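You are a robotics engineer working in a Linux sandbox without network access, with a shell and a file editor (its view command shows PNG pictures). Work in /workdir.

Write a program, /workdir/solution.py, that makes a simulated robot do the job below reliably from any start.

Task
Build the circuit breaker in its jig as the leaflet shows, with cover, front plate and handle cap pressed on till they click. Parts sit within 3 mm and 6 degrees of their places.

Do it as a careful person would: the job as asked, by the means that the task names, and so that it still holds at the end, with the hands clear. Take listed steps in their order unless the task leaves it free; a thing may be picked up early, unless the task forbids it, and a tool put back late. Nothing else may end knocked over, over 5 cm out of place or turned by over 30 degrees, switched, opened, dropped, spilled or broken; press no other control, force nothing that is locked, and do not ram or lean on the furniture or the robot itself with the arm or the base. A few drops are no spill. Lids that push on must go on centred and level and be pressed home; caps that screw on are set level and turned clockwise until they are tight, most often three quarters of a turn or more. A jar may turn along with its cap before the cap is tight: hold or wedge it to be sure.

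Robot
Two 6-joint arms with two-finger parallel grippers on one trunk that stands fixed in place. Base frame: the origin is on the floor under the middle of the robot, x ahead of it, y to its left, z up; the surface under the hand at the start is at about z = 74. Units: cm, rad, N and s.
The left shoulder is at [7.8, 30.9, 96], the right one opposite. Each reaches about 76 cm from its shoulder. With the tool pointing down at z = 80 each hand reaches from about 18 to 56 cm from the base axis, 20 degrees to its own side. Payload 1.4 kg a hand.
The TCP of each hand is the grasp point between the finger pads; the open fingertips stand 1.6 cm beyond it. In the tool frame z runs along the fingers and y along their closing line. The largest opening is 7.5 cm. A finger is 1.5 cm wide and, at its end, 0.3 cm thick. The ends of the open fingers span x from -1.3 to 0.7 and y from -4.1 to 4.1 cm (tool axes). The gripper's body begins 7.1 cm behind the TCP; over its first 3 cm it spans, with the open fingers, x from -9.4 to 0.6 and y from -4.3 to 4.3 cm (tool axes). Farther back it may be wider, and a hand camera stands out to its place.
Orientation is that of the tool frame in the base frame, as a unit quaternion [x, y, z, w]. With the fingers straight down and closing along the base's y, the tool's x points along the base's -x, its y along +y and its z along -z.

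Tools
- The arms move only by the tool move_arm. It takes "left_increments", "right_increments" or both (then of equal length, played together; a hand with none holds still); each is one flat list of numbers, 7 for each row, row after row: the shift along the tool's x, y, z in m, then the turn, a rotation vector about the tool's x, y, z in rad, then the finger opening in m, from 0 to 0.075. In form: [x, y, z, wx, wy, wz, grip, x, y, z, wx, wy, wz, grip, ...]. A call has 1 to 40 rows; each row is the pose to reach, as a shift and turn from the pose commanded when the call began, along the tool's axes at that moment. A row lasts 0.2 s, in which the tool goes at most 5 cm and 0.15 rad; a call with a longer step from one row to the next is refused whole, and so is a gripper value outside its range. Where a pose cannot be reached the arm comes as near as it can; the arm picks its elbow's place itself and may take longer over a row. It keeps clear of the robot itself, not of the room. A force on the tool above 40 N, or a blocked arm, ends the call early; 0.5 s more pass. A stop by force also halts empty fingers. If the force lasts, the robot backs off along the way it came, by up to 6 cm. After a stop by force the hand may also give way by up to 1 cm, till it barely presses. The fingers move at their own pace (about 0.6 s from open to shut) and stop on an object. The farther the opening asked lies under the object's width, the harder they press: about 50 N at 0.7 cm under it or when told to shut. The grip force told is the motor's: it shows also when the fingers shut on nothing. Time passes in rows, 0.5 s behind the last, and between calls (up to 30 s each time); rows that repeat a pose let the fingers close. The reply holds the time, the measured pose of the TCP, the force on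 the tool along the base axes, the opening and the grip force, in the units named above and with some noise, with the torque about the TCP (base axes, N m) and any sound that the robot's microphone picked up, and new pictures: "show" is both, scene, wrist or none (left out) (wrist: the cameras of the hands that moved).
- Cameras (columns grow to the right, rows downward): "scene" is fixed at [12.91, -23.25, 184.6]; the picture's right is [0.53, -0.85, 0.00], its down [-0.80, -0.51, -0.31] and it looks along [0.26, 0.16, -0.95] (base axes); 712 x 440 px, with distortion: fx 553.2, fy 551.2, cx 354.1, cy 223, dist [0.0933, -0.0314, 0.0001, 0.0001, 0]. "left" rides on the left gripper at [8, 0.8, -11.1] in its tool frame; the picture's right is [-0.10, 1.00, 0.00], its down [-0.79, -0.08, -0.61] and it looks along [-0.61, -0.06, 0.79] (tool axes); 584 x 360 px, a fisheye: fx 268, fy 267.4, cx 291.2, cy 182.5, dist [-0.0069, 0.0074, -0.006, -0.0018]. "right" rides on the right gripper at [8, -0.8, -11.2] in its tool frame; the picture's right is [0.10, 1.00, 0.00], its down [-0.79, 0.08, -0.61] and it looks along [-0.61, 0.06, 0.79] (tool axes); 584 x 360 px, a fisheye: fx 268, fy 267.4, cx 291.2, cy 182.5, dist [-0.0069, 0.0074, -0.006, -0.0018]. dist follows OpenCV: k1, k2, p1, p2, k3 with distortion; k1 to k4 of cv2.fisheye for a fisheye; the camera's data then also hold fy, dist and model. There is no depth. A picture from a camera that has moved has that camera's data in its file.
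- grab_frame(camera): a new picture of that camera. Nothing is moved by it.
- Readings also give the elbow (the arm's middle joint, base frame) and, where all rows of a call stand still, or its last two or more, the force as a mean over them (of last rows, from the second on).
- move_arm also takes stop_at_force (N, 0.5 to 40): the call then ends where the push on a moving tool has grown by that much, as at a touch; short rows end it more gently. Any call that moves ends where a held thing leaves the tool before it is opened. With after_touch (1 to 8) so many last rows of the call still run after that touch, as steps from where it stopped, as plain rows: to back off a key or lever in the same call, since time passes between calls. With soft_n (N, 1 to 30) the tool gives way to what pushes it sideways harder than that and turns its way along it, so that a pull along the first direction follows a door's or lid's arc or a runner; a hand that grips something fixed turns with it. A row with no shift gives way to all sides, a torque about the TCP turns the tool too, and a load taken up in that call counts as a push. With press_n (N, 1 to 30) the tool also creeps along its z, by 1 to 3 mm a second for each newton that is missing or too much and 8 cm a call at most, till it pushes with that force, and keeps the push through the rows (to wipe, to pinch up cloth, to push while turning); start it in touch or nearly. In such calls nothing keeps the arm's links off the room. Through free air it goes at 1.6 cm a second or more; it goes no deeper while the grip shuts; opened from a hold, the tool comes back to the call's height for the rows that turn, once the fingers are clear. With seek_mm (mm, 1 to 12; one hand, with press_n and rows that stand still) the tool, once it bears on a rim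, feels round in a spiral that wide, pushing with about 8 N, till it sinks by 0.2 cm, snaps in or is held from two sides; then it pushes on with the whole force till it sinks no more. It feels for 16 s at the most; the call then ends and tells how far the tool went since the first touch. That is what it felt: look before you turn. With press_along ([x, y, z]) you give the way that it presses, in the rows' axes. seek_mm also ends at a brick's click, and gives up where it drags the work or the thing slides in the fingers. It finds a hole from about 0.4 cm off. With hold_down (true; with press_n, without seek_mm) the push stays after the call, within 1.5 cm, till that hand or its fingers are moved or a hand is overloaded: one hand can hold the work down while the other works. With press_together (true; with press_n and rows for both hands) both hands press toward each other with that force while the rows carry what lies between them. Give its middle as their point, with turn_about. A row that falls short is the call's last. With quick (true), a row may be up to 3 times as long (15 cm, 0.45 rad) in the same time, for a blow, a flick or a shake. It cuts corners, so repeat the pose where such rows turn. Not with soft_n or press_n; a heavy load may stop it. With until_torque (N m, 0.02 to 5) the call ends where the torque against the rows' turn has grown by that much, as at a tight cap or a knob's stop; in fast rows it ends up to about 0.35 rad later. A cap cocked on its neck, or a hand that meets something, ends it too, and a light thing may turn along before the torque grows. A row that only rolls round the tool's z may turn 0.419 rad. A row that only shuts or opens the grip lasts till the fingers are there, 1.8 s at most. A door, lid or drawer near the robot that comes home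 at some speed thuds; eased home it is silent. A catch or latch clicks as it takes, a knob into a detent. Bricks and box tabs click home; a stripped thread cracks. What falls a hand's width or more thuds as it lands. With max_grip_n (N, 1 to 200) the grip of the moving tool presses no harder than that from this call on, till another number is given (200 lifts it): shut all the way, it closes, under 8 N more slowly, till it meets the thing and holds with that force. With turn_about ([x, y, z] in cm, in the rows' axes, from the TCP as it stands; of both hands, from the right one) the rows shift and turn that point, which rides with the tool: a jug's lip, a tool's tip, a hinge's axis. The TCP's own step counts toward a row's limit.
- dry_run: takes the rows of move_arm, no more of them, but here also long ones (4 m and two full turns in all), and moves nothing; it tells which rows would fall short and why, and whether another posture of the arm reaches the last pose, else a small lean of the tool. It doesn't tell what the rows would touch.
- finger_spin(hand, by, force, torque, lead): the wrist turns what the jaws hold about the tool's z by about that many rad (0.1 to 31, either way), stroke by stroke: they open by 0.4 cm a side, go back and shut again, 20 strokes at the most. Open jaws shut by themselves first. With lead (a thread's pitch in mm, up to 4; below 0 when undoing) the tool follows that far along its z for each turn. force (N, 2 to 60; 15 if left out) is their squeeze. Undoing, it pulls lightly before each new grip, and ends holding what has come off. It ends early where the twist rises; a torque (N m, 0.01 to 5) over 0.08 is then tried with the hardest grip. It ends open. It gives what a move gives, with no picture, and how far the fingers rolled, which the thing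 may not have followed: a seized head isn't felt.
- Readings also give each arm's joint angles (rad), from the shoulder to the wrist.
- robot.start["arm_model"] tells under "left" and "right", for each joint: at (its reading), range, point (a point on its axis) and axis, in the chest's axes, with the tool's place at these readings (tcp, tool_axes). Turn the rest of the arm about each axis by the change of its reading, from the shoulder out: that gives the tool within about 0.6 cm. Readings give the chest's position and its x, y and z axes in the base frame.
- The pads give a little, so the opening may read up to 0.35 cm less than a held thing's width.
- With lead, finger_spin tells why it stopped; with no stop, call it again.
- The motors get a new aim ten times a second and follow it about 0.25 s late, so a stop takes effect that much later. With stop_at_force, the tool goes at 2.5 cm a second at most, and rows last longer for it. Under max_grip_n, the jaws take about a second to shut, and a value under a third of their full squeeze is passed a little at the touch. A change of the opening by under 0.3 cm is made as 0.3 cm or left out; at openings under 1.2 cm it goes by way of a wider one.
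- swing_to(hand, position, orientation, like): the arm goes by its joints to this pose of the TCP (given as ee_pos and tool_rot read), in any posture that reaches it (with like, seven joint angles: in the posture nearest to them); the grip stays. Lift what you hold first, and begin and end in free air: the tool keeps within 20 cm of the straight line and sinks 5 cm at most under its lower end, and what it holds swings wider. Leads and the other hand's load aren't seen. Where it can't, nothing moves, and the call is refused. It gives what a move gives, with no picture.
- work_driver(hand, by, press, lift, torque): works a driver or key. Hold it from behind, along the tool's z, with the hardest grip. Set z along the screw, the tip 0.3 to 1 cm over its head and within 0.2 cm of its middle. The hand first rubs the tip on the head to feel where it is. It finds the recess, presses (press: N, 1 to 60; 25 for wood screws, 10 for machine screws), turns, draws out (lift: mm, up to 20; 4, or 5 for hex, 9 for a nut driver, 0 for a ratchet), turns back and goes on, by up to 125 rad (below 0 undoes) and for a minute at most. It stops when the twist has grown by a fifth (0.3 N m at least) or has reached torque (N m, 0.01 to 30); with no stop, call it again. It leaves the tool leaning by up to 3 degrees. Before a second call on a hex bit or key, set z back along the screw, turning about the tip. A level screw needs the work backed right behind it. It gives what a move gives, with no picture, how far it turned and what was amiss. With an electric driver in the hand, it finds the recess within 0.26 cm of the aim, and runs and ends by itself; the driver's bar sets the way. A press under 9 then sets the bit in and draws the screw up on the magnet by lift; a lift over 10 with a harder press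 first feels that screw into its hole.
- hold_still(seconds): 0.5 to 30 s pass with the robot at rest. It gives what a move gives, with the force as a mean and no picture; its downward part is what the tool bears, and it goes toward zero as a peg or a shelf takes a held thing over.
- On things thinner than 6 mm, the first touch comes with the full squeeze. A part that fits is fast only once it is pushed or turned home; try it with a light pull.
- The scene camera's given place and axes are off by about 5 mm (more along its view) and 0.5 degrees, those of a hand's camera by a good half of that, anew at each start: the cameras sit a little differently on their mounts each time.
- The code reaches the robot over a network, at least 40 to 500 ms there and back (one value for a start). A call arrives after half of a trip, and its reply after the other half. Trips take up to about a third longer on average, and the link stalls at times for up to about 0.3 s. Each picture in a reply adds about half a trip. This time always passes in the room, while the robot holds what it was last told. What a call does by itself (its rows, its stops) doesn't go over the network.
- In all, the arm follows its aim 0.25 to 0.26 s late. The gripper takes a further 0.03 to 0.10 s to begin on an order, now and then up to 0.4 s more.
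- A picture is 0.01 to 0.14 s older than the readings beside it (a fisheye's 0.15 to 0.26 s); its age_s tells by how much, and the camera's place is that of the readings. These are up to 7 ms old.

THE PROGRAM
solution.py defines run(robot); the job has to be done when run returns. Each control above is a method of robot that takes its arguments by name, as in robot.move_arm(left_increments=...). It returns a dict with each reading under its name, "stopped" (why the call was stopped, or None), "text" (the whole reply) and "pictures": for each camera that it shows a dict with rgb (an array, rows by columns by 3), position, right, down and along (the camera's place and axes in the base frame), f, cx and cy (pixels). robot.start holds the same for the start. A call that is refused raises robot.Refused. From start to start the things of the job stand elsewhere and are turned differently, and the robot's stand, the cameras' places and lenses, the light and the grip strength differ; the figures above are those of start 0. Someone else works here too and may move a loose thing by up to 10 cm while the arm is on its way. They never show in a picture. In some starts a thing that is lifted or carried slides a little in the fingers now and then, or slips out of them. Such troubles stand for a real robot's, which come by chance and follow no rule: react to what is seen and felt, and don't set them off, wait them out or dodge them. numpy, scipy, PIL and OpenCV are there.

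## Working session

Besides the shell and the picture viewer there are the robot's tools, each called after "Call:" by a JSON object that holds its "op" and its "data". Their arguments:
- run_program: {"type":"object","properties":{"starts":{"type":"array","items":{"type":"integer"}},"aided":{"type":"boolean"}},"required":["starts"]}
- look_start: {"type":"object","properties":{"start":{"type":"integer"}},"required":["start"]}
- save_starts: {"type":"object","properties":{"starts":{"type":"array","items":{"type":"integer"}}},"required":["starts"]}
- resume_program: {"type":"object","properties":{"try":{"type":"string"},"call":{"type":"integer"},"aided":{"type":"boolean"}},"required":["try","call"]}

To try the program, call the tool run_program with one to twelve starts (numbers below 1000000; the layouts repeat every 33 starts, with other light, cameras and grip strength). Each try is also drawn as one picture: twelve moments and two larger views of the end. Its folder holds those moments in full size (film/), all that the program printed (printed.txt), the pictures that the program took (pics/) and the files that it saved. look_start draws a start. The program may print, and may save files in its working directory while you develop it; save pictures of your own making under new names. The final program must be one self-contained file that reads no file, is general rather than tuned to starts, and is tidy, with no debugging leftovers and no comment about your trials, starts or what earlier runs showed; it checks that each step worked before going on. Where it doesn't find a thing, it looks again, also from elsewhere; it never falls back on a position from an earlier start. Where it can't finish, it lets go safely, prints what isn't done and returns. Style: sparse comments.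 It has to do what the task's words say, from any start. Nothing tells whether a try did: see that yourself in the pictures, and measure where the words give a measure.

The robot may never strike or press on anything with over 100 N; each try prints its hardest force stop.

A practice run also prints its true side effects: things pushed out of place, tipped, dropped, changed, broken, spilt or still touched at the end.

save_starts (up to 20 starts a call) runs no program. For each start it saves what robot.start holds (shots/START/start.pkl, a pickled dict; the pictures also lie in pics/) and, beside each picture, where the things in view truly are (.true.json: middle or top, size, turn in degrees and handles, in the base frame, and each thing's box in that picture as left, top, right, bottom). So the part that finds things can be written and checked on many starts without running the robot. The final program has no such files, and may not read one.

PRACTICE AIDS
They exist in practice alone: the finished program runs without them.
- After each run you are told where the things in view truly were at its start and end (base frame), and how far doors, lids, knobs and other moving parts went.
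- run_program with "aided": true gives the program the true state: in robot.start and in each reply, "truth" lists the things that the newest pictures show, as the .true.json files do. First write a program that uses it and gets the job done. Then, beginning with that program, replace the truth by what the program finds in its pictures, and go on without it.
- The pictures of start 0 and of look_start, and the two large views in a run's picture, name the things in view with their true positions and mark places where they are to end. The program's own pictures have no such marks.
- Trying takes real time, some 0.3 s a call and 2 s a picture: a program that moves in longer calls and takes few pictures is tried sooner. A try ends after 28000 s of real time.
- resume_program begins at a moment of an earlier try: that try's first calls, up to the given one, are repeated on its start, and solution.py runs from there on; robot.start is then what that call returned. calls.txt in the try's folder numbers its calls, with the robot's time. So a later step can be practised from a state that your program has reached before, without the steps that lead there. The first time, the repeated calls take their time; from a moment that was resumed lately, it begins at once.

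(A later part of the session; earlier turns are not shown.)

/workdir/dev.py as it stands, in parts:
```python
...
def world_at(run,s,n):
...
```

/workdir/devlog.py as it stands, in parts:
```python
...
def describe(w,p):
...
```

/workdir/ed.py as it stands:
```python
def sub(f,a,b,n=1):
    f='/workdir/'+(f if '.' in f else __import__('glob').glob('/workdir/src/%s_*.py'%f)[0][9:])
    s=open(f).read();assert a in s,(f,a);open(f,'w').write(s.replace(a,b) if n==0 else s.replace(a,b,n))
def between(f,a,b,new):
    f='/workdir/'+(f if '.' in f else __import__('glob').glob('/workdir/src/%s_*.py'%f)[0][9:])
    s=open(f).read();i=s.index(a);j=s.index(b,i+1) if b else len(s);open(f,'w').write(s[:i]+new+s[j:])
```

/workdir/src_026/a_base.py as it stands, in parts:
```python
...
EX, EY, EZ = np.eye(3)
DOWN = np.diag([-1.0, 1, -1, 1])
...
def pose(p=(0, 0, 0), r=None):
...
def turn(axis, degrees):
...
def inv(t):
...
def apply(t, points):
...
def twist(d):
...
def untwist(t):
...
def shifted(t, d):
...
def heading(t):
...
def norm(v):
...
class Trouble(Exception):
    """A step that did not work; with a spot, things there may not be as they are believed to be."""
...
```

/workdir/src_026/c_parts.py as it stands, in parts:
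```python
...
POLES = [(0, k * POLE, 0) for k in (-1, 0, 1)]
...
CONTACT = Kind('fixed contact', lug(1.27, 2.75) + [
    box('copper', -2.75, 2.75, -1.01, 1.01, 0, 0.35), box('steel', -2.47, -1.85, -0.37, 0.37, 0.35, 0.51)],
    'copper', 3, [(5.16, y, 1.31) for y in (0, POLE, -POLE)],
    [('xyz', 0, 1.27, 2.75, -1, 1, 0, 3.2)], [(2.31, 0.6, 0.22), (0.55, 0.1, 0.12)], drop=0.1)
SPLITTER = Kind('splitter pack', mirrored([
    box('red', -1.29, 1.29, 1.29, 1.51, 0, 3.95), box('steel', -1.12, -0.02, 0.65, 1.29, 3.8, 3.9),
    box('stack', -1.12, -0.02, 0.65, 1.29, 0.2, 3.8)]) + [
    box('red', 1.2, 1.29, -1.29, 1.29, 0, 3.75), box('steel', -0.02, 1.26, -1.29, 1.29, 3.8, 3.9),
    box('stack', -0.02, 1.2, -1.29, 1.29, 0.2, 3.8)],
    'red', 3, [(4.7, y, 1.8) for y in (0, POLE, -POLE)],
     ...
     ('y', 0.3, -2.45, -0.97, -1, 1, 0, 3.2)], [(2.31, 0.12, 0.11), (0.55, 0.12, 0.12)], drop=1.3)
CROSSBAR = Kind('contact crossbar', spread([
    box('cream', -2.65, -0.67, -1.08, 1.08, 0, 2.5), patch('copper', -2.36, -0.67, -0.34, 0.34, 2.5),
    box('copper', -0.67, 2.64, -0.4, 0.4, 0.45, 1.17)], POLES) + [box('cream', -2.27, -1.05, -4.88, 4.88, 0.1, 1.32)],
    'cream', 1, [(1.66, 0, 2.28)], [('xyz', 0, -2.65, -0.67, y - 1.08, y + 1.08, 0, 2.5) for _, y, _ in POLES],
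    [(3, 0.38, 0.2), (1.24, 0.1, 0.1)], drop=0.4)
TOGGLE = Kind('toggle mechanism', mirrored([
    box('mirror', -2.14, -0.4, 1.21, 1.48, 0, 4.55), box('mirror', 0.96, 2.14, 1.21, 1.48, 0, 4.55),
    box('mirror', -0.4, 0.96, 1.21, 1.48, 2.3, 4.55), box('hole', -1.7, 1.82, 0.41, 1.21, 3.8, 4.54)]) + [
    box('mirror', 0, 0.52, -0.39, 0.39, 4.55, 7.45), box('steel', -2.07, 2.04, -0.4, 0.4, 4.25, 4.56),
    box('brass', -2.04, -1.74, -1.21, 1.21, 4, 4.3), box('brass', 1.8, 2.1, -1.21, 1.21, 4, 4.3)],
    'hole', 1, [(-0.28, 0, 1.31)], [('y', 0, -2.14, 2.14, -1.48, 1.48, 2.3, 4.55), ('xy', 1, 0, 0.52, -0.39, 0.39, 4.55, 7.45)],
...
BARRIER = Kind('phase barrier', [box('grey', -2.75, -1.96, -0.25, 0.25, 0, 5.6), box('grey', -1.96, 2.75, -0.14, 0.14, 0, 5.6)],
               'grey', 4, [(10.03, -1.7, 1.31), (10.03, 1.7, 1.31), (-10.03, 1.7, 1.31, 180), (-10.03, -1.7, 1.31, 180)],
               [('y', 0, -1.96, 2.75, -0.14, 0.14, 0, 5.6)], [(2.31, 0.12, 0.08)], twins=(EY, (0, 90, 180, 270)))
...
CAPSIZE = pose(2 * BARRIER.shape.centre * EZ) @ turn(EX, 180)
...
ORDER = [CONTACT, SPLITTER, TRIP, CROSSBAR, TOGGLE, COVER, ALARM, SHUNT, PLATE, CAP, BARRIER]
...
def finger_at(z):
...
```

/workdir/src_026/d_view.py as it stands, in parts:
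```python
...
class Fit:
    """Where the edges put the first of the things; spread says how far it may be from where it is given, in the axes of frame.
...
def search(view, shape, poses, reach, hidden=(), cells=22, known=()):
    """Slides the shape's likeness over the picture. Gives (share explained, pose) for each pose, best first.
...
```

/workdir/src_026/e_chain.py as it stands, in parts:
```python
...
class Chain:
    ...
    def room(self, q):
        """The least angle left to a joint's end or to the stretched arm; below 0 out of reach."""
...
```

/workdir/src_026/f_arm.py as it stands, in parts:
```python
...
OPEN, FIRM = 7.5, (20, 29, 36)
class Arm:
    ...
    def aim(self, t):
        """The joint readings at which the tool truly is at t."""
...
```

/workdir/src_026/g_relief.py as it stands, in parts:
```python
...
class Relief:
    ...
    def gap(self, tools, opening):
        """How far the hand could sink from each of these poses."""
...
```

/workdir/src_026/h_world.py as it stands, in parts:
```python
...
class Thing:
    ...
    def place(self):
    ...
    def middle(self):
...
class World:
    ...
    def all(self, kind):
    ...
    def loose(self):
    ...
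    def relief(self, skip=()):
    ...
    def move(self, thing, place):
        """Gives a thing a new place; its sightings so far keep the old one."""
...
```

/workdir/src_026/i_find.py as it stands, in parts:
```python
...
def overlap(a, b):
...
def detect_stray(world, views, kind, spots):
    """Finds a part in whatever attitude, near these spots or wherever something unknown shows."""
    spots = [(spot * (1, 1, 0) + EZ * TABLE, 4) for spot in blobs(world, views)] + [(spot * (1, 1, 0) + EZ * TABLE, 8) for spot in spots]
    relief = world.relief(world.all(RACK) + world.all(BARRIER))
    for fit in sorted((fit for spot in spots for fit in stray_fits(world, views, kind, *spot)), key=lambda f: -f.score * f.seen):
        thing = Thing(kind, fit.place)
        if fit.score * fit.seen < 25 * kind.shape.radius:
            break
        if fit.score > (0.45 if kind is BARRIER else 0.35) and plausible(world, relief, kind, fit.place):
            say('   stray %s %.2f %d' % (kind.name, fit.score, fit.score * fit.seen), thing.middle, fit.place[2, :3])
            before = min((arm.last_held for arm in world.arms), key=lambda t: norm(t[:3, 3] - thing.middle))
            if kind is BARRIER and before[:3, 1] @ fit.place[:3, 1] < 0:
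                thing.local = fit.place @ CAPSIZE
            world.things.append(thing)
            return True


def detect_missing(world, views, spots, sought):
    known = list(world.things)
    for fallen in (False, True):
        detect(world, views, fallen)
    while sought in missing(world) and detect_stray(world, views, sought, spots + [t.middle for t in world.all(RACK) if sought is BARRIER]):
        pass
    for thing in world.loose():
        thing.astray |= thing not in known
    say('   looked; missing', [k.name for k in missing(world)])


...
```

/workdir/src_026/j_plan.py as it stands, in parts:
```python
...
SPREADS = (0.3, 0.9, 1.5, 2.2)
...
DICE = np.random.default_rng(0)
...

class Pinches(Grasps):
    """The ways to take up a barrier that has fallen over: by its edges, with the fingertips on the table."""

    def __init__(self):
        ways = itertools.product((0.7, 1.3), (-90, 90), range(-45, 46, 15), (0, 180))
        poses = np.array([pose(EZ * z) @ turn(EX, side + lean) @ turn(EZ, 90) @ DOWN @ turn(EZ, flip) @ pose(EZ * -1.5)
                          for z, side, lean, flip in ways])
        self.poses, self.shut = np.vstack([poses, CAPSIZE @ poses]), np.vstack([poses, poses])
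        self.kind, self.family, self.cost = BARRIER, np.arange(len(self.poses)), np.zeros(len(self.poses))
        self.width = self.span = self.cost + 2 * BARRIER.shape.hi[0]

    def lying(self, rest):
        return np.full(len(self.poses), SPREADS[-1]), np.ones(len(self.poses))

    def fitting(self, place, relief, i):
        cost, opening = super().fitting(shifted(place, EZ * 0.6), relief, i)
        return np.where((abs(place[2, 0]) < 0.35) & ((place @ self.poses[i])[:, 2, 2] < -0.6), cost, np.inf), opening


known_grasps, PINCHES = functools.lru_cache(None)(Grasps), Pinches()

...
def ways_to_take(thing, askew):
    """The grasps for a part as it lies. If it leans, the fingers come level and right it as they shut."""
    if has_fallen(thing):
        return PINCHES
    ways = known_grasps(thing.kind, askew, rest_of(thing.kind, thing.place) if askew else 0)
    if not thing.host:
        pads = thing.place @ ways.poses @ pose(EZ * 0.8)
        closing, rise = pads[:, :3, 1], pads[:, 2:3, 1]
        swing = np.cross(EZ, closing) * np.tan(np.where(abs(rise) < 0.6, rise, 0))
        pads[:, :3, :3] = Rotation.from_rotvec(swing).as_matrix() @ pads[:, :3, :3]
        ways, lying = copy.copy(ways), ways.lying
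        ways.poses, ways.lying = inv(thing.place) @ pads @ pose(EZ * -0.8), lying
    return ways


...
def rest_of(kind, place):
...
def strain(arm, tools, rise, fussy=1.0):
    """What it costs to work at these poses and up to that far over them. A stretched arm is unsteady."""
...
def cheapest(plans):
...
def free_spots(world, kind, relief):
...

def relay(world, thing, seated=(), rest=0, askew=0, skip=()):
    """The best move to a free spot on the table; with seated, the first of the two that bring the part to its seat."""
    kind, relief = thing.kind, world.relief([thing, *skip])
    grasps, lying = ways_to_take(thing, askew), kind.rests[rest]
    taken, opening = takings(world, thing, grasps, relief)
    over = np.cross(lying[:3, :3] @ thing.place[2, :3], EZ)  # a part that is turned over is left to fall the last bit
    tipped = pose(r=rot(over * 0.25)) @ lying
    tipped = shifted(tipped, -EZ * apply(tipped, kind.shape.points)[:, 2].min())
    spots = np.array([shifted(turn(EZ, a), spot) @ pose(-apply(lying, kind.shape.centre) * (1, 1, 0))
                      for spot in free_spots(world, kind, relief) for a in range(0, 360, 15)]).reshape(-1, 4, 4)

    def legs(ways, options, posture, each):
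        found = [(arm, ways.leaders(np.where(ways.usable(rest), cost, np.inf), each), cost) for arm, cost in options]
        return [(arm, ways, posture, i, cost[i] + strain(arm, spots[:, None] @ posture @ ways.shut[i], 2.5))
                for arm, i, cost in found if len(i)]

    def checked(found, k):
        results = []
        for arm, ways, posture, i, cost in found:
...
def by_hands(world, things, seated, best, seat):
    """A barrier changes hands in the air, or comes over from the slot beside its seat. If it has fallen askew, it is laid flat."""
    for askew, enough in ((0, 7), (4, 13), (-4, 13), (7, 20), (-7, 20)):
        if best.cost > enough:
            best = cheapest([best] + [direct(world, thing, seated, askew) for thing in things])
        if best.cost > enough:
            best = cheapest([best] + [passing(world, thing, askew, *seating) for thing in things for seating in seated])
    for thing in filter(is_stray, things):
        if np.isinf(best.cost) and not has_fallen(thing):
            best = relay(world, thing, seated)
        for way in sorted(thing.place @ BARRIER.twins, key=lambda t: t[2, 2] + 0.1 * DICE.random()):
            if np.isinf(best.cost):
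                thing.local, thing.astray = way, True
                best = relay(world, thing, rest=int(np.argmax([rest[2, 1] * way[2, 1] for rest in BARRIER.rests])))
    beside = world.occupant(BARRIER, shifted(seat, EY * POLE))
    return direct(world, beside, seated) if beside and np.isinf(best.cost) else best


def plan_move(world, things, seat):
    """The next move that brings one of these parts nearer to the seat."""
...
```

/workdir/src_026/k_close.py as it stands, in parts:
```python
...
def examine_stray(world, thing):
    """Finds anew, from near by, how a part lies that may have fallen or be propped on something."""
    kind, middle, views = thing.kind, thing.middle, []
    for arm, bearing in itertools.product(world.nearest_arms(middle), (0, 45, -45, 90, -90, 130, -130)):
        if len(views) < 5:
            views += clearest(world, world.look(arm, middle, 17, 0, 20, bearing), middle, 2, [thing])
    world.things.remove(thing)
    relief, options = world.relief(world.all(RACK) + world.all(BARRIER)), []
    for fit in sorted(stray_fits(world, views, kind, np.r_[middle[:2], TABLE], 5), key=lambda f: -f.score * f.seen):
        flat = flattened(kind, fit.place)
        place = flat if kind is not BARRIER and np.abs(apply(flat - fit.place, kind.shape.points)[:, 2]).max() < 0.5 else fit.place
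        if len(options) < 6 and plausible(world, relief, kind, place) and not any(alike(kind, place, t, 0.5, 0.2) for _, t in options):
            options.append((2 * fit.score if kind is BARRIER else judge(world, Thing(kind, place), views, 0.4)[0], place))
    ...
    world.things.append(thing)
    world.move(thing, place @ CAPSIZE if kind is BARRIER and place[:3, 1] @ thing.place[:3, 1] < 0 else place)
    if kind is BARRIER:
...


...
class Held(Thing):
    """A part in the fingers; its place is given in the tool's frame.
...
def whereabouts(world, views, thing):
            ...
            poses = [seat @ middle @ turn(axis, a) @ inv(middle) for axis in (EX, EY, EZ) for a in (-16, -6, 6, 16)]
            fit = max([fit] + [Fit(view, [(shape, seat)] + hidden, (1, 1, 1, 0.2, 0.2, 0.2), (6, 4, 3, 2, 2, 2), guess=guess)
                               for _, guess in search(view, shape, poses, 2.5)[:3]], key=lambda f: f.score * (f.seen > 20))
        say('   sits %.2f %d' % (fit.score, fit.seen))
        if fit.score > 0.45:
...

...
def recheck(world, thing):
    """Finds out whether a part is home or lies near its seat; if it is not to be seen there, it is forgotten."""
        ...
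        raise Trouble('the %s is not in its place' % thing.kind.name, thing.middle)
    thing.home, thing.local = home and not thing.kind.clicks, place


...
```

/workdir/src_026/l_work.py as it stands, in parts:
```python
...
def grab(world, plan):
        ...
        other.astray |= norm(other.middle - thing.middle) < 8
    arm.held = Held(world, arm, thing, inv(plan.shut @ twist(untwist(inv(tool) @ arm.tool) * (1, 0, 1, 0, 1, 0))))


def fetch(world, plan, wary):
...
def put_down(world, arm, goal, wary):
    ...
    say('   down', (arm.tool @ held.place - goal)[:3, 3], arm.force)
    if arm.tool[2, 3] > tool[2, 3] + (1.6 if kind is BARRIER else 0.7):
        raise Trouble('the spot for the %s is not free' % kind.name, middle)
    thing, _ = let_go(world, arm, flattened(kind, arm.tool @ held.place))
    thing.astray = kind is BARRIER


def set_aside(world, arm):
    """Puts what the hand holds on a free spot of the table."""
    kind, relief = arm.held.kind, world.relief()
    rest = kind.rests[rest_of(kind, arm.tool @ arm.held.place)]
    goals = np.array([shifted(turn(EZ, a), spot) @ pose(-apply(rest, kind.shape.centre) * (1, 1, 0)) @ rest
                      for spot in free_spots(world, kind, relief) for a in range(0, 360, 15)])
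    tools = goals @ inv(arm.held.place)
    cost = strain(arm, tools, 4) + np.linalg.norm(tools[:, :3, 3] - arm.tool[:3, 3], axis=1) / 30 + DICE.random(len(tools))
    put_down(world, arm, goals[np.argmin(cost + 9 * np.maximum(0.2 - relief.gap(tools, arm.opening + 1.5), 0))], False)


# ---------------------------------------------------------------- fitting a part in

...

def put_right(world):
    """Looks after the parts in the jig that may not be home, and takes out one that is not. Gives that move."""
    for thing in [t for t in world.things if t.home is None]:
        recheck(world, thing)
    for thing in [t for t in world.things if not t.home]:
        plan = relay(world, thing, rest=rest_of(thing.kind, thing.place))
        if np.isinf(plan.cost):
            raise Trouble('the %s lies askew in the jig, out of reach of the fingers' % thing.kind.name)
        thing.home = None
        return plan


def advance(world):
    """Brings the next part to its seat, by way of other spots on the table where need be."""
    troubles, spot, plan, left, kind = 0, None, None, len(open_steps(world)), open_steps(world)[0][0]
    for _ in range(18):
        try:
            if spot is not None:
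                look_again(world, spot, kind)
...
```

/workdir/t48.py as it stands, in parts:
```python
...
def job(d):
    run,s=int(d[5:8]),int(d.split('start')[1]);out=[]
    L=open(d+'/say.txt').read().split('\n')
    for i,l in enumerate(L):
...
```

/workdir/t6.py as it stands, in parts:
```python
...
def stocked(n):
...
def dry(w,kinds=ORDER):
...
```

View /workdir/v/a.png

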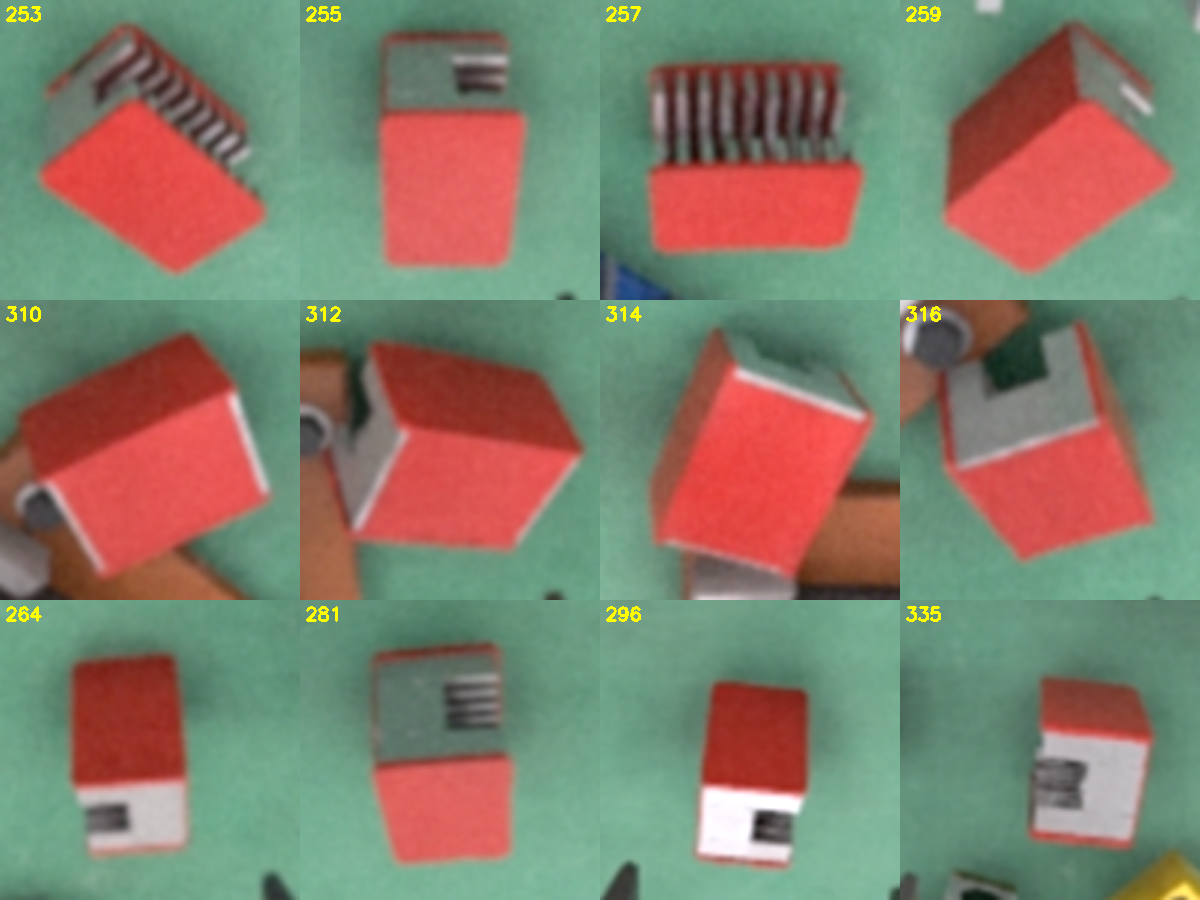

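```bash
cd /workdir && cat > e1.py <<'E'
from ed import *
# readings of a part near its seat: not its neighbour
sub('k','''            fit = max([fit] + [Fit(view, [(shape, seat)] + hidden, (1, 1, 1, 0.2, 0.2, 0.2), (6, 4, 3, 2, 2, 2), guess=guess)
                               for _, guess in search(view, shape, poses, 2.5)[:3]], key=lambda f: f.score * (f.seen > 20))
''','''            fits = [Fit(view, [(shape, seat)] + hidden, (1, 1, 1, 0.2, 0.2, 0.2), (6, 4, 3, 2, 2, 2), guess=guess)
                    for _, guess in search(view, shape, poses, 2.5, hidden, 1, hidden)[:3]]
            fit = max([fit] + [f for f in fits if f.seen > 20 and norm(apply(f.place - seat, shape.centre)[:2]) < 2], key=lambda f: f.score)
''')
sub('k','''    thing.home, thing.local = home and not thing.kind.clicks, place
''','''    thing.home, thing.astray, thing.local = home and not thing.kind.clicks, not home, place
''')
E
python3 e1.py; sed -n '/^def search/,/^$/p' src/d_view.py; grep -n "def search" -A42 src/d_view.py | tail -32; cat t6.py; ls stock
```

```text
def search(view, shape, poses, reach, hidden=(), cells=22, known=()):
    """Slides the shape's likeness over the picture. Gives (share explained, pose) for each pose, best first.

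166-    axes = np.array([right, np.cross(ahead, right), ahead])
167-    cell = max(shape.radius / cells, far / view.focal[0])
168-    half, slack = int(shape.radius / cell) + 4, int(reach / cell) + 1
169-    u, v = np.meshgrid(*[np.arange(-half - slack, half + slack + 1) * cell] * 2)
170-    rays = np.stack([u, v, np.full_like(u, far)], -1) @ axes
171-    rays /= np.linalg.norm(rays, axis=2, keepdims=True)
172-    uv = view.pixels(eye + rays).reshape(*u.shape, 2)
173-    seen = hues(view.sample(uv))
174-    valid = view.inside(uv) & (cast(hidden, eye, rays.reshape(-1, 3))[0] > far).reshape(u.shape)
175-    behind, other = cast(known, eye, rays.reshape(-1, 3))[1].reshape(u.shape), np.full(u.shape, 1.6)
176-    for paint in {0, *behind.flat}:
177-        near = cv2.dilate(np.uint8((behind == paint) | (paint == 0)), np.ones((5, 5), np.uint8))
178-        other = np.where(near, np.min([other, misfit(seen, paint, 0), misfit(seen, paint, 1)], 0), other)
179-    gains, found, size, padded = {}, [], 2 * half + 1, [fft.next_fast_len(len(u), True)] * 2
180-    middle = rays[slack:-slack, slack:-slack].reshape(-1, 3)
181-    for t in poses:
182-        _, paint, normal, which = cast([(shape, t)], eye, middle)
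183-        code = np.where(which == 0, paint * 2 + (normal[:, 2] < 0.5), -2).reshape(size, size)
184-        body = (code >= 0).astype(np.uint8)
185-        code[cv2.dilate(body, np.ones((5, 5), np.uint8)) > body] = -1
186-        codes = np.unique(code[code > -2])
187-        for c in set(codes) - set(gains):
188-            gain = other - misfit(seen, c // 2, c % 2) if c >= 0 else 0.4 - other / 2
189-            gains[c] = fft.rfft2((gain * valid).astype(np.float32), padded)
190-        masks = fft.rfft2((code == codes[:, None, None]).astype(np.float32), padded).conj()
191-        total = fft.irfft2(sum(gains[c] * mask for c, mask in zip(codes, masks)), padded)[:2 * slack + 1, :2 * slack + 1]
192-        row, col = np.unravel_index(total.argmax(), total.shape)
193-        ray = rays[row + half, col + half]
194-        swing = pose(eye) @ pose(r=rot(np.cross(ahead, ray))) @ pose(-eye)
195-        found.append((total[row, col] / max(body.sum(), 1), swing @ t))
196-    return sorted(found, key=lambda f: -f[0])
197-
from dev import *
KINDS={k.name:k for k in ORDER+[JIG,RACK,LEAFLET]}
class R0:
    def __init__(s,n): s.start=start(n)
def stocked(n):
    w=World(R0(n));d=pickle.load(open(f'stock/{n}.pkl','rb'))
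    w.things=[Thing(KINDS[k],p) for k,p in d['things']]
    for t in w.all(BARRIER): t.host=w.all(RACK)[0];t.local=inv(t.host.place)@t.local
    w.inland=np.maximum(GROUND[...,0]-w.jig.middle[0]+20,0)
    for a,(e,m) in zip(w.arms,d['arms']): a.errors,a.mount=e,m
    return w
def show(w,p):
    if not np.isfinite(p.cost): return 'NONE@%s/%d'%(p.thing.middle[:2].round(),heading(p.thing.place))
    g=p.grasp;a=p.thing.place@g;b=(w.all(JIG)[0].place@p.goal if p.drop is not None else p.goal)@g
    return '%s%s%.0f/%.0f%s=%.1f'%(p.arm.side[0].upper(),'xyz'[np.abs(g[:3,1]).argmax()],tilt(a@DOWN),tilt(b@DOWN),'>'+'~'*int(p.span>p.width)+p.thing.kind.name[:2] if p.drop is None else 'd%.1f'%p.drop if p.drop>0 else '',p.cost)
def settled(k,t):
    r=k.rests[rest_of(k,t)];return shifted(turn(EZ,heading(t@inv(r)))@r,(t[0,3],t[1,3],74))
def dry(w,kinds=ORDER):
    jig=w.all(JIG)[0];out=[]
    for kind in kinds:
        o=[]
        for seat in kind.seats:
            for _ in range(5):
                loose=[t for t in w.all(kind) if t.host is not jig]
                if not loose: break
                try: p=plan_move(w,loose,seat)
                except Trouble as e: o.append(str(e));p=Plan(np.inf,loose[0])
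                o.append(show(w,p));w.things.remove(p.thing)
                if p.drop is None and np.isfinite(p.cost): w.things.append(Thing(p.thing.kind,settled(p.thing.kind,p.goal)))
                else: w.things.append(Thing(kind,seat,jig));break
        out.append(kind.name[:4]+' '+' '.join(o))
    return out
def one(n):
    w=stocked(n);t0=time.time();o=dry(w);print(n,w.all(JIG)[0].middle[:2].round(),round(time.time()-t0),'s',' | '.join(o));sys.stdout.flush()
if __name__=='__main__':
    from multiprocessing import Pool
    Pool(2).map(one,[int(a) for a in sys.argv[1:]] or [int(f[6:-4]) for f in sorted(glob.glob('stock/*.pkl'))],1)
13.pkl
15.pkl
2.pkl
20.pkl
23.pkl
26.pkl
31.pkl
32.pkl
5.pkl
7.pkl
9.pkl
```

```bash
cd /workdir && python3 - <<'E'
from ed import *
sub('k','search(view, shape, poses, 2.5, hidden, 1, hidden)','search(view, shape, poses, 2.5, known=hidden)')
E
./py <<'E'
import dev;dev.LOUD=False
from t6 import *
for n in (13,32):
    w=stocked(n);print([(t.kind.name[:5],t.middle[:2].round().tolist(),round(heading(t.place))) for t in w.things if not t.host])
    t0=time.time();print(n,' | '.join(dry(w,ORDER[:-1])),time.time()-t0)
E
```

```text
[('jig', [55.0, -6.0], -1), ('leafl', [83.0, -8.0], -2), ('handl', [44.0, 6.0], 81), ('conta', [44.0, 19.0], 93), ('cover', [48.0, -22.0], 4), ('shunt', [46.0, -50.0], 165), ('split', [57.0, 18.0], 59), ('split', [42.0, -4.0], -18), ('alarm', [39.0, -12.0], 35), ('fixed', [60.0, 9.0], -41), ('fixed', [38.0, 5.0], 65), ('trip ', [68.0, 7.0], -76), ('split', [79.0, 17.0], 48), ('front', [56.0, -44.0], -4), ('fixed', [42.0, 28.0], 11), ('rack', [55.0, 28.0], 178), ('trip ', [38.0, -23.0], 93), ('toggl', [42.0, 37.0], 118), ('trip ', [68.0, -20.0], -168)]
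13 fixe Ry40/40d0.2=6.5 Lx0/0>fi=9.0 Ry40/40d0.2=7.4 Ly35/35>fi=7.6 Ry35/35d0.1=5.3 | spli Ry35/35=2.7 Ly45/45d1.1=7.6 it cannot be taken hold of where it lies NONE@[79. 17.]/47 | trip Ry10/10d0.0=1.2 Ry35/35>tr=5.8 Ry20/20d1.1=3.4 Ly60/60>~tr=8.4 Ry10/10d1.0=2.6 | cont Ry40/40=5.9 | togg Ly0/0>to=3.6 Ry20/20d0.0=1.9 | cove Rx20/20=3.7 | alar Rx20/20d0.3=4.9 | shun Rx20/20d0.2=2.1 | fron Rx0/0>fr=5.0 Rx20/20=3.2 | hand Ry45/31>ha=6.4 Rx20/20=3.4 94.77593636512756
[('jig', [55.0, -3.0], 2), ('leafl', [82.0, 1.0], -1), ('handl', [43.0, 24.0], 34), ('shunt', [57.0, -34.0], 116), ('split', [40.0, -9.0], -2), ('cover', [50.0, -20.0], 178), ('split', [55.0, 12.0], 164), ('conta', [43.0, 42.0], 165), ('alarm', [50.0, -49.0], 10), ('split', [66.0, 15.0], -30), ('fixed', [53.0, 37.0], -2), ('fixed', [40.0, -3.0], -125), ('fixed', [44.0, 16.0], -149), ('front', [45.0, -34.0], 18), ('rack', [54.0, 31.0], -180), ('trip ', [43.0, -44.0], 6), ('trip ', [62.0, -16.0], 21), ('toggl', [57.0, 19.0], -122), ('trip ', [69.0, -20.0], -45)]
32 fixe Rx0/0>fi=9.5 Ry45/45d0.2=8.0 Ly45/45d0.2=9.0 Ly0/0>fi=8.3 Ry40/40d0.2=6.8 | spli Ry40/40=3.5 Ly40/40d1.1=7.0 Ly20/20>sp=7.3 Ry35/35d1.0=5.7 | trip Ry20/20=1.3 Ry30/30d0.7=4.1 Rx45/45>~tr=8.6 Rx10/10=3.1 | cont Lx30/30=5.2 | togg Ly10/10>to=3.9 Ry30/30=2.3 | cove Rx0/0>co=6.6 Ry30/30=4.8 | alar Ry10/10>al=6.2 Lx30/30d0.3=4.4 | shun Ry20/20>sh=5.5 Rx30/30d0.3=3.9 | fron Rx35/35=7.7 | hand Ly45/31>ha=7.1 Ry30/30=4.5 152.19288444519043
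```

Call:
{"op": "look_start", "data": {"start": 13}}

```text
time_s: 0.0
left_ee_pos: [30.88, 12.24, 96.64]
left_tool_rot: [0.003, 1.0, -0.004, 0.0]
left_wrist_force: [1.2, 0.0, 0.1]
left_moment: [0.0, -0.01, 0.0]
left_opening: 7.51
left_finger_force: 0.1
left_joint angles: [0.543, 0.267, 0.0, 1.576, 1.295, 1.564, 0.538]
left_elbow: [13.69, 25.4, 121.5]
right_ee_pos: [34.59, -18.97, 96.63]
right_tool_rot: [0.0, 1.0, 0.005, 0.002]
right_wrist_force: [-0.9, 0.1, 0.7]
right_moment: [0.01, 0.01, -0.03]
right_opening: 7.51
right_finger_force: 0.0
right_joint angles: [0.319, 0.284, 0.0, 1.552, 1.299, 1.562, 0.318]
right_elbow: [15.0, -27.01, 121.29]
chest position: [0.02, 0.0, 96.01]
chest axes: [[1.0, 0.0, 0.0], [0.0, 1.0, 0.0], [0.0, 0.0, 1.0]]
pictures: runs/027_start13/pics/000_scene.png, runs/027_start13/pics/000_right.png, runs/027_start13/pics/000_left.png
```

View /workdir/runs/027_start13/pics/000_scene.png

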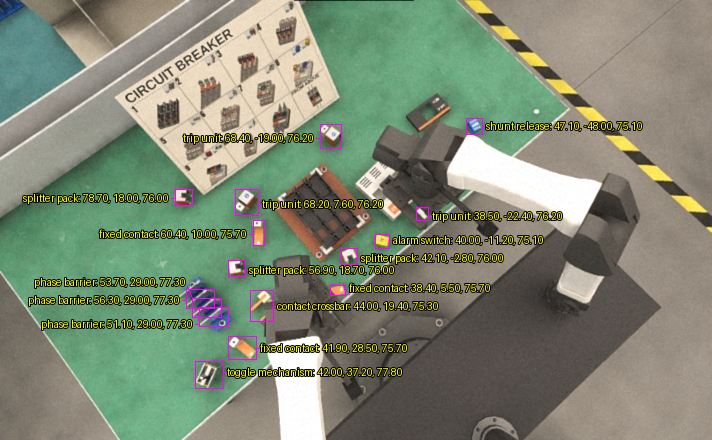

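```bash
cd /workdir && grep -n "known=hidden" src/k_close.py | cut -c1-120; ls runs | tail -3
```

```text
403:                    for _, guess in search(view, shape, poses, 2.5, known=hidden)[:3]]
026_start7
026_start9
027_start13
```

```bash
cd /workdir && ./py <<'E'
import dev;dev.LOUD=False
from t6 import *
w=stocked(13);a=w.arms[0];C=a.chain;print(C.base,C.shoulder,C.links,C.wrist)
th=[t for t in w.all(SPLITTER) if t.middle[0]>75][0];print(th.middle,norm((th.middle-C.base)[:2]), np.degrees(np.arctan2(*(th.middle-C.base)[1::-1])))
rel=w.relief([th]);b=np.degrees(np.arctan2(*(th.middle-C.base)[1::-1]))
for lean in (45,50,55,60,65,70,75):
  for flip in (0,180,30,-30):
    t=turn(EZ,b)@turn(EY,-lean)@DOWN@turn(EZ,flip)
    out=[]
    for r in np.arange(60,80,0.25):
        tt=shifted(t,C.base*(1,1,0)+turn(EZ,b)[:3,0]*r+EZ*77.5)
        q=a.aim(tt);out.append((r,q[2],C.room(q)))
    out=np.array(out)
    tt=shifted(t,th.middle*(1,1,0)+EZ*77.5)
    print(lean,flip,'r(q2>.3) %.1f r(q2>0.05) %.1f'%(out[out[:,1]>0.3,0].max(initial=0),out[out[:,1]>0.05,0].max(initial=0)),'gap %.1f'%rel.gap(tt,5.),'q',a.aim(tt))
E
```

```text
[ 6.02 30.   96.01] 1.9962464777677134 [26.4  25.22  7.4 ] [ -4.41  -0.   -16.64]
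[78.76 16.59 75.97] 73.96408251659247 -10.445777749580309
45 0 r(q2>.3) 66.5 r(q2>0.05) 67.2 gap -0.6 q [-0.17 -0.02 -0.    0.83 -0.01  0.02]
45 180 r(q2>.3) 72.8 r(q2>0.05) 73.2 gap 1.2 q [-0.17  0.09 -0.    0.71 -0.02  3.16]
45 30 r(q2>.3) 67.0 r(q2>0.05) 67.5 gap -1.4 q [-0.2  -0.02 -0.    0.82 -0.04  0.51]
45 -30 r(q2>.3) 67.0 r(q2>0.05) 67.5 gap 1.0 q [-0.13 -0.02 -0.    0.82  0.01 -0.48]
50 0 r(q2>.3) 68.2 r(q2>0.05) 69.0 gap 0.3 q [-0.17 -0.   -0.    0.72 -0.02  0.02]
50 180 r(q2>.3) 73.5 r(q2>0.05) 74.2 gap 0.2 q [-0.17  0.01  0.24  0.47 -0.02  3.16]
50 30 r(q2>.3) 68.8 r(q2>0.05) 69.2 gap -1.3 q [-0.2   0.01 -0.    0.71 -0.04  0.52]
50 -30 r(q2>.3) 68.8 r(q2>0.05) 69.2 gap 1.0 q [-0.13  0.01 -0.    0.71  0.01 -0.49]
55 0 r(q2>.3) 70.0 r(q2>0.05) 70.5 gap 0.7 q [-0.17  0.02 -0.    0.61 -0.02  0.02]
55 180 r(q2>.3) 74.2 r(q2>0.05) 75.0 gap -0.8 q [-0.17 -0.03  0.41  0.25 -0.02  3.16]
55 30 r(q2>.3) 70.2 r(q2>0.05) 70.8 gap -1.8 q [-0.2   0.03 -0.    0.6  -0.04  0.52]
55 -30 r(q2>.3) 70.2 r(q2>0.05) 70.8 gap 0.8 q [-0.13  0.03 -0.    0.6   0.01 -0.49]
60 0 r(q2>.3) 71.2 r(q2>0.05) 72.0 gap -0.5 q [-0.17  0.05 -0.    0.49 -0.02  0.02]
60 180 r(q2>.3) 74.8 r(q2>0.05) 75.2 gap -1.7 q [-0.17 -0.03  0.48  0.09 -0.02  3.16]
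60 30 r(q2>.3) 71.5 r(q2>0.05) 72.0 gap -1.7 q [-0.2   0.06 -0.    0.48 -0.05  0.52]
60 -30 r(q2>.3) 71.5 r(q2>0.05) 72.0 gap -0.4 q [-0.13  0.06 -0.    0.48  0.01 -0.49]
65 0 r(q2>.3) 72.5 r(q2>0.05) 73.0 gap -1.7 q [-0.17  0.09 -0.    0.37 -0.02  0.02]
65 180 r(q2>.3) 75.0 r(q2>0.05) 75.5 gap -2.9 q [-0.17  0.    0.51 -0.06 -0.02  3.16]
65 30 r(q2>.3) 72.8 r(q2>0.05) 73.2 gap -1.7 q [-0.21  0.1  -0.    0.36 -0.05  0.52]
65 -30 r(q2>.3) 72.8 r(q2>0.05) 73.2 gap -1.6 q [-0.13  0.1  -0.    0.36  0.02 -0.49]
70 0 r(q2>.3) 73.5 r(q2>0.05) 74.0 gap -2.8 q [-0.17  0.03  0.19  0.15 -0.02  0.02]
70 180 r(q2>.3) 74.8 r(q2>0.05) 75.5 gap -4.7 q [-0.17  0.06  0.49 -0.18 -0.02  3.16]
70 30 r(q2>.3) 73.5 r(q2>0.05) 74.2 gap -2.7 q [-0.21  0.02  0.22  0.12 -0.05  0.53]
70 -30 r(q2>.3) 73.5 r(q2>0.05) 74.2 gap -2.7 q [-0.13  0.02  0.23  0.12  0.02 -0.5 ]
75 0 r(q2>.3) 74.2 r(q2>0.05) 74.8 gap -3.9 q [-0.17 -0.03  0.39 -0.08 -0.02  0.02]
75 180 r(q2>.3) 74.5 r(q2>0.05) 75.0 gap -6.5 q [-0.17  0.13  0.42 -0.27 -0.02  3.16]
75 30 r(q2>.3) 74.2 r(q2>0.05) 74.8 gap -3.8 q [-0.21 -0.02  0.39 -0.09 -0.05  0.53]
75 -30 r(q2>.3) 74.2 r(q2>0.05) 74.8 gap -3.8 q [-0.13 -0.02  0.39 -0.09  0.02 -0.5 ]
```

```bash
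cd /workdir && for f in runs/02[3-6]_start*/say.txt; do awk -v f=$f '/^[0-9]+ phase barrier .* then /{ if (p!="") print f, p, "->", t; p=$0; sub(/^[0-9]+ phase barrier \[[^]]*\] phas/,"",p); t="" ; next} /TROUBLE/ && p!="" && t==""{t=$0} /side sits|MARK/ && p!=""{print f,p,"->",t;p=""} END{if(p!="")print f,p,t}' $f; done | grep -v "y[0-9]*/[0-9]*>" | sed 's/runs\///;s/\/say.txt//' | cut -c1-170 | tail -30
```

```text
024_start1  [51.  3.] Lx3/90>[38. -7.]=7.0 then phas [51.  3.] Ry90/10=0.0 -> 
024_start19  [46. 22.] Lx15/75>[30. -7.]=7.0 then phas [46. 22.] Ry89/10=0.0 -> 406 TROUBLE the phase barrier does not go in
024_start19  [46. 22.] Lx15/75>[30. -7.]=7.0 then phas [30. -7.] Ry10/10=0.0 -> 497 TROUBLE the phase barrier sits badly in the fingers
024_start2  [49. 33.] Lx14/75>[30. -7.]=6.2 then phas [49. 33.] Ry89/10=0.0 -> 
024_start22  [44. 33.] Lx24/90>[46. -7.]=7.8 then phas [44. 33.] Ry69/35=0.0 -> 68 TROUBLE the fingers missed the phase barrier
024_start22  [ 36. -15.] Rx4/90>[46.  7.]=8.1 then phas [ 36. -15.] Ly91/20=0.0 -> 
024_start22  [48. 35.] Lx1/90>[46. -7.]=7.3 then phas [48. 35.] Ry89/10=0.0 -> 
024_start3  [44. -1.] Lx15/75>[30. -7.]=6.2 then phas [44. -1.] Ry90/10=0.0 -> 343 TROUBLE the phase barrier sits badly in the fingers
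024_start3  [44. -1.] Lx15/75>[30. -7.]=6.2 then phas [30. -7.] Ry10/10=0.0 -> 351 TROUBLE the phase barrier sits badly in the fingers
024_start6  [49. 20.] Lx3/90>[46. -7.]=7.0 then phas [49. 20.] Ry91/20=0.0 -> 
026_start1  [48.  7.] Lx15/105>[30. -7.]=6.2 then phas [48.  7.] Ry90/10=0.0 -> 
026_start19  [46. 20.] Lx15/75>[30.  0.]=6.4 then phas [46. 20.] Ry89/10=0.0 -> 917 TROUBLE the fingers do not get down round the phase barrier
026_start19  [46. 20.] Lx15/75>[30.  0.]=6.4 then phas [30.  0.] Ry9/10=0.0 -> 930 TROUBLE the fingers do not get down round the phase barrier
026_start3  [47. 19.] Lx18/105>[30. -7.]=6.2 then phas [47. 19.] Ry90/10=0.0 -> 1362 TROUBLE the phase barrier was dropped
026_start3  [29. -2.] Lx3/90>[46. -7.]=8.0 then phas [29. -2.] Ry88/10=0.0 -> 
026_start30  [45.  6.] Lx2/90>[46. -7.]=7.1 then phas [45.  6.] Ry89/20=0.0 -> 847 TROUBLE the phase barrier does not go in
026_start30  [45.  6.] Lx2/90>[46. -7.]=7.1 then phas [46. -7.] Ry20/20=0.0 -> 856 TROUBLE the phase barrier sits badly in the fingers
026_start30  [52. 18.] Lx16/105>[30. -7.]=6.3 then phas [52. 18.] Ry89/10=0.0 -> 1119 TROUBLE the phase barrier does not go in
026_start30  [52. 18.] Lx16/105>[30. -7.]=6.3 then phas [30. -7.] Ry10/10=0.0 -> 
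026_start30  [ 38. -30.] Rx3/90>[46.  7.]=9.4 then phas [ 38. -30.] Ly92/40=0.0 -> 1237 TROUBLE the phase barrier was dropped
026_start30  [ 38. -29.] Rx2/90>[46.  7.]=10.6 then phas [ 38. -29.] Ly92/40=0.0 -> 1261 TROUBLE the right hand does not get where it should
026_start30  [ 38. -29.] Rx2/90>[46.  7.]=10.6 then phas [ 38. -29.] Ly92/40=0.0 -> 1270 TROUBLE the right hand does not get where it should
026_start30  [40.  0.] Lx16/75>[30. -7.]=6.4 then phas [40.  0.] Ry90/10=0.0 -> 
026_start5  [38.  8.] Lx14/75>[30. -7.]=6.0 then phas [38.  8.] Ry89/10=0.0 -> 748 TROUBLE the phase barrier was dropped
026_start5  [35.  8.] Lx17/75>[30. -7.]=6.7 then phas [35.  8.] Ry91/10=0.0 -> 
```

```bash
cd /workdir && cat > e1.py <<'E'
from ed import *
between('j','class Pinches(Grasps):','known_grasps, PINCHES','''class Makeshifts(Grasps):
    """Grasps for a part that has fallen."""

    def __init__(self, kind, poses, shut, width, span, cost):
        self.kind, self.poses, self.shut, self.family = kind, poses, shut, np.arange(len(poses))
        self.width, self.span, self.cost = (values + np.zeros(len(poses)) for values in (width, span, cost))

    def lying(self, rest):
        return np.full(len(self.poses), SPREADS[-1]), np.ones(len(self.poses))


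class Pinches(Makeshifts):
    """The ways to take up a barrier that lies flat: by its edges, with the fingertips on the table."""

    def __init__(self):
        ways = itertools.product((0.7, 1.3), (-90, 90), range(-45, 46, 15), (0, 180))
        poses = np.array([pose(EZ * z) @ turn(EX, side + lean) @ turn(EZ, 90) @ DOWN @ turn(EZ, flip) @ pose(EZ * -1.5)
                          for z, side, lean, flip in ways])
        super().__init__(BARRIER, np.vstack([poses, CAPSIZE @ poses]), np.vstack([poses, poses]), 5.5, 5.5, 0)

    def fitting(self, place, relief, i):
        cost, opening = super().fitting(shifted(place, EZ * 0.6), relief, i)
        return np.where((abs(place[2, 0]) < 0.35) & ((place @ self.poses[i])[:, 2, 2] < -0.6), cost, np.inf), opening


class Clutches(Makeshifts):
    """Rough holds from above on a part in whatever attitude: good enough to carry it to the open table."""

    def __init__(self, thing):
        points = apply(thing.place, np.vstack([DICE.dirichlet([0.2] * len(v), 300) @ v for v in thing.kind.shape.solids]))
        balance, found = pose(apply(thing.place, thing.kind.balance)), []
        for yaw, lean, x, z in itertools.product(range(0, 360, 10), range(-45, 46, 15), (-1.4, -0.7, 0, 0.7, 1.4), (-2.6, -1.9, -1.2, -0.5)):
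            tool = balance @ turn(EZ, yaw) @ turn(EY, lean) @ DOWN @ pose((x, 0, z))
            own = apply(inv(tool), points)
            own = own[(own[:, 0] > finger_at(own[:, 2])[1] - 0.2) & (own[:, 0] < 0.8) & (own[:, 2] < 1.8)]
            pads = own[(own[:, 0] < 0.5) & (own[:, 2] < 1.2) & (own[:, 2] > -1)]
            if len(pads) > 10 and np.ptp(own[:, 1]) < OPEN - 0.8:
                low, high = own[:, 1].min(), own[:, 1].max()
                aside = pads[pads[:, 1].argmin()] - pads[pads[:, 1].argmax()]
                cost = 1.3 * (high - low) + aside[1] + np.hypot(x, z + 0.7) / 2 + DICE.random() / 3
                found.append((tool @ pose(EY * (low + high) / 2), high - low, cost))
        tools, span, cost = map(np.array, zip(*found))
        super().__init__(thing.kind, inv(thing.place) @ tools, inv(thing.place) @ tools, 0.6, span, cost)


''')
sub('j','''    if not thing.host:
        pads =''','''    if not (thing.host and thing.home):
        pads =''')
sub('j','''def relay(world, thing, seated=(), rest=0, askew=0, skip=()):
    """The best move to a free spot on the table; with seated, the first of the two that bring the part to its seat."""
    kind, relief = thing.kind, world.relief([thing, *skip])
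    grasps, lying = ways_to_take(thing, askew), kind.rests[rest]
''','''def relay(world, thing, seated=(), rest=0, askew=0, skip=()):
    """The best move to a free spot on the table; with seated, the first of the two that bring the part to its seat.

    With no rest, the part is clutched as it lies and left to settle by itself.
    """
    kind, relief = thing.kind, world.relief([thing, *skip])
    if rest is None:
        grasps, lying = Clutches(thing), pose(r=thing.place[:3, :3])
    else:
        grasps, lying = ways_to_take(thing, askew), kind.rests[rest]
''')
sub('j','''    tipped = shifted(tipped, -EZ * apply(tipped, kind.shape.points)[:, 2].min())
''','''    tipped = shifted(tipped, EZ * (0.8 * (rest is None) - apply(tipped, kind.shape.points)[:, 2].min()))
''')
sub('j','''    if np.isinf(best.cost):
        raise Trouble('it cannot be taken hold of where it lies', things[0].middle)
''','''    if np.isinf(best.cost):
        best = cheapest([best] + [relay(world, thing, rest=None) for thing in things if not thing.host])
    if np.isinf(best.cost):
        raise Trouble('it cannot be taken hold of where it lies', things[0].middle)
''')
sub('c','''    'cream', 1, [(1.66, 0, 2.28)], [('xyz', 0, -2.65, -0.67, y - 1.08, y + 1.08, 0, 2.5) for _, y, _ in POLES],
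''','''    'cream', 1, [(1.66, 0, 2.28)],
    [('xyz', 0, -2.65, -0.67, y - 1.08, y + 1.08, 0, 2.5) for _, y, _ in POLES] + [('y', 4, -0.67, 2.64, -0.4, 0.4, 0.4, 1.22)],
''')
sub('l','''    arm.held = Held(world, arm, thing, inv(plan.shut @ twist(untwist(inv(tool) @ arm.tool) * (1, 0, 1, 0, 1, 0))))
''','''    arm.held = Held(world, arm, thing, inv(plan.shut @ twist(untwist(inv(tool) @ arm.tool) * (1, 0, 1, 0, 1, 0))))
    arm.held.astray = thing.kind is BARRIER or isinstance(plan.grasps, Clutches)
''')
sub('l','(1.6 if kind is BARRIER else 0.7)','(1.6 if held.astray else 0.7)')
sub('l','thing.astray = kind is BARRIER\n','thing.astray = held.astray\n')
between('l','def set_aside','# ---------------------------------------------------------------- fitting','''def set_aside(world, arm):
    """Puts what the hand holds on a free spot of the table."""
    kind, relief, now = arm.held.kind, world.relief(), arm.tool @ arm.held.place
    goals = np.array([shifted(turn(EZ, a), spot) @ pose(-apply(rest, kind.shape.centre) * (1, 1, 0)) @ rest
                      for rest in kind.rests for spot in free_spots(world, kind, relief) for a in range(0, 360, 15)])
    tools = goals @ inv(arm.held.place)
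    cost = strain(arm, tools, 4) + np.linalg.norm(tools[:, :3, 3] - arm.tool[:3, 3], axis=1) / 30 + DICE.random(len(tools))
    cost += 9 * np.maximum(0.2 - relief.gap(tools, arm.opening + 1.5), 0) - 4 * goals[:, 2, :3] @ now[2, :3]
    put_down(world, arm, goals[np.argmin(cost)], False)


''')
between('l','def put_right','def advance','''def put_right(world):
    """Looks after the parts in the jig that may not be home, and takes out one that is not. Gives that move."""
    for thing in [t for t in world.things if t.home is None]:
        recheck(world, thing)
    for thing in [t for t in world.things if not t.home] + [t for t in world.loose() if t.kind is not BARRIER and overlap(t, world.jig)]:
        if thing.astray:
            examine_stray(world, thing)
        plan = cheapest(relay(world, thing, rest=rest) for rest in {0, rest_of(thing.kind, thing.place)})
        if plan.cost > 9:
            plan = cheapest([plan, relay(world, thing, rest=None)])
        if np.isinf(plan.cost):
            world.things.remove(thing)
            raise Trouble('the %s lies askew in the jig, out of reach of the fingers' % thing.kind.name, thing.middle)
        thing.home = None if thing.host else True
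        return plan


''')
E
python3 e1.py; grep -n "def examine_stray" -A3 src/k_close.py | head -3; grep -n "^def cast" -A22 src/b_shape.py | head -5
```

```text
140:def examine_stray(world, thing):
141-    """Finds anew, from near by, how a part lies that may have fallen or be propped on something."""
142-    kind, middle, views = thing.kind, thing.middle, []
104:def cast(things, origin, rays):
105-    """Depth, paint, upward part of the normal and thing met by each ray; the mat where none is met."""
106-    n = len(rays)
107-    depth, paint, which = np.full(n, 1e4), np.zeros(n, int), np.full(n, -1)
108-    normal = np.tile(EZ, (n, 1))
```

```bash
cd /workdir && cat > e1.py <<'E'
from ed import *
sub('j','''    def __init__(self, kind, poses, shut, width, span, cost):
        self.kind, self.poses, self.shut, self.family = kind, poses, shut, np.arange(len(poses))
''','''    def __init__(self, kind, poses, shut, width, span, cost, family):
        self.kind, self.poses, self.shut, self.family = kind, poses, shut, family
''')
sub('j','np.vstack([poses, poses]), 5.5, 5.5, 0)','np.vstack([poses, poses]), 5.5, 5.5, 0, np.arange(2 * len(poses)))')
sub('j','''high - low, cost))
        tools, span, cost = map''','''high - low, cost, yaw * 100 + lean))
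        tools, span, cost, family = map''')
sub('j','0.6, span, cost)','0.6, span, cost, family)')
sub('k','home and not thing.kind.clicks, not home, place','home and not thing.kind.clicks, not home and thing.kind is not BARRIER, place')
sub('i','''            before = min((arm.last_held for arm in world.arms), key=lambda t: norm(t[:3, 3] - thing.middle))
            if kind is BARRIER and before[:3, 1] @ fit.place[:3, 1] < 0:
                thing.local = fit.place @ CAPSIZE
''','')
sub('i','''    for thing in world.loose():
        thing.astray |= thing not in known
''','''    for thing in [t for t in world.loose() if t not in known]:
        before = min((arm.last_held for arm in world.arms), key=lambda t: norm(t[:3, 3] - thing.middle))
        thing.local, thing.astray = as_before(thing.kind, thing.place, before), True
''')
sub('i','''def detect_missing(''','''def as_before(kind, place, before):
    """Barriers and splitter packs look the same upside down: gives the reading that is nearer to how the part was."""
    nearness = place[:3, 1] @ before[:3, 1] + 3 * place[2, 2] * (kind is SPLITTER)
    return place @ pose(2 * kind.shape.centre * EZ) @ turn(EX, 180) if kind in (BARRIER, SPLITTER) and nearness < 0 else place


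def detect_missing(''')
sub('k','world.move(thing, place @ CAPSIZE if kind is BARRIER and place[:3, 1] @ thing.place[:3, 1] < 0 else place)','world.move(thing, as_before(kind, place, thing.place))')
E
python3 e1.py; ./py <<'E'
import dev;dev.LOUD=False
from dev import *
import time
def T(name,f):
    t0=time.time()
    try: print(name,f(),'%.0fs'%(time.time()-t0))
    except Trouble as e: print(name,'TROUBLE',e,'%.0fs'%(time.time()-t0))
w=world_at(26,3,538);th=w.all(CROSSBAR)[0];print(th.place[2],[r[2,:3] for r in CROSSBAR.rests])
def go():
    p=plan_move(w,[th],CROSSBAR.seats[0]);return describe(w,p),p.goal[2,:3],p.width
T('crossbar',go)
w=world_at(26,7,557);th=w.all(TOGGLE)[0];print(th.place[2])
def go():
    p=plan_move(w,[th],TOGGLE.seats[0]);t=th.place@p.grasp;return describe(w,p),p.span,p.opening,t[:3,3]-th.middle,p.grasp[:3,1]
T('toggle',go)
w=world_at(26,1,139);print([(t.kind.name,t.middle,t.place[2,:3],t.astray) for t in w.all(CONTACT)])
for t in w.things: t.astray=False
T('contact',lambda:describe(w,put_right(w)))
E
```

```text
[-0.    0.   -1.   76.51] [array([0., 0., 1.]), array([1., 0., 0.]), array([-0.,  0., -1.])]
crossbar ('cont [24. -9.] Lx0/0>[36. 34.]=25.0', array([-0.,  0., -1.]), np.float64(1.98)) 18s
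[-0.38  0.75 -0.54 78.43]
toggle ('togg [60. -9.] Rz30/30>[36.  8.]=2.7', np.float64(5.44851411153649), np.float64(7.5), array([-1.62, -0.61,  0.88]), array([0.07, 0.6 , 0.79])) 20s
[('fixed contact', array([57.3 , -3.18, 75.66]), array([0., 0., 1.]), False), ('fixed contact', array([60.13, 24.14, 75.66]), array([0., 0., 1.]), False), ('fixed contact', array([ 51.79, -14.72,  78.31]), array([-0.94, -0.01,  0.33]), False)]
contact fixe [ 52. -15.] Rz1/14>[ 56. -26.]=2.1 2s
```

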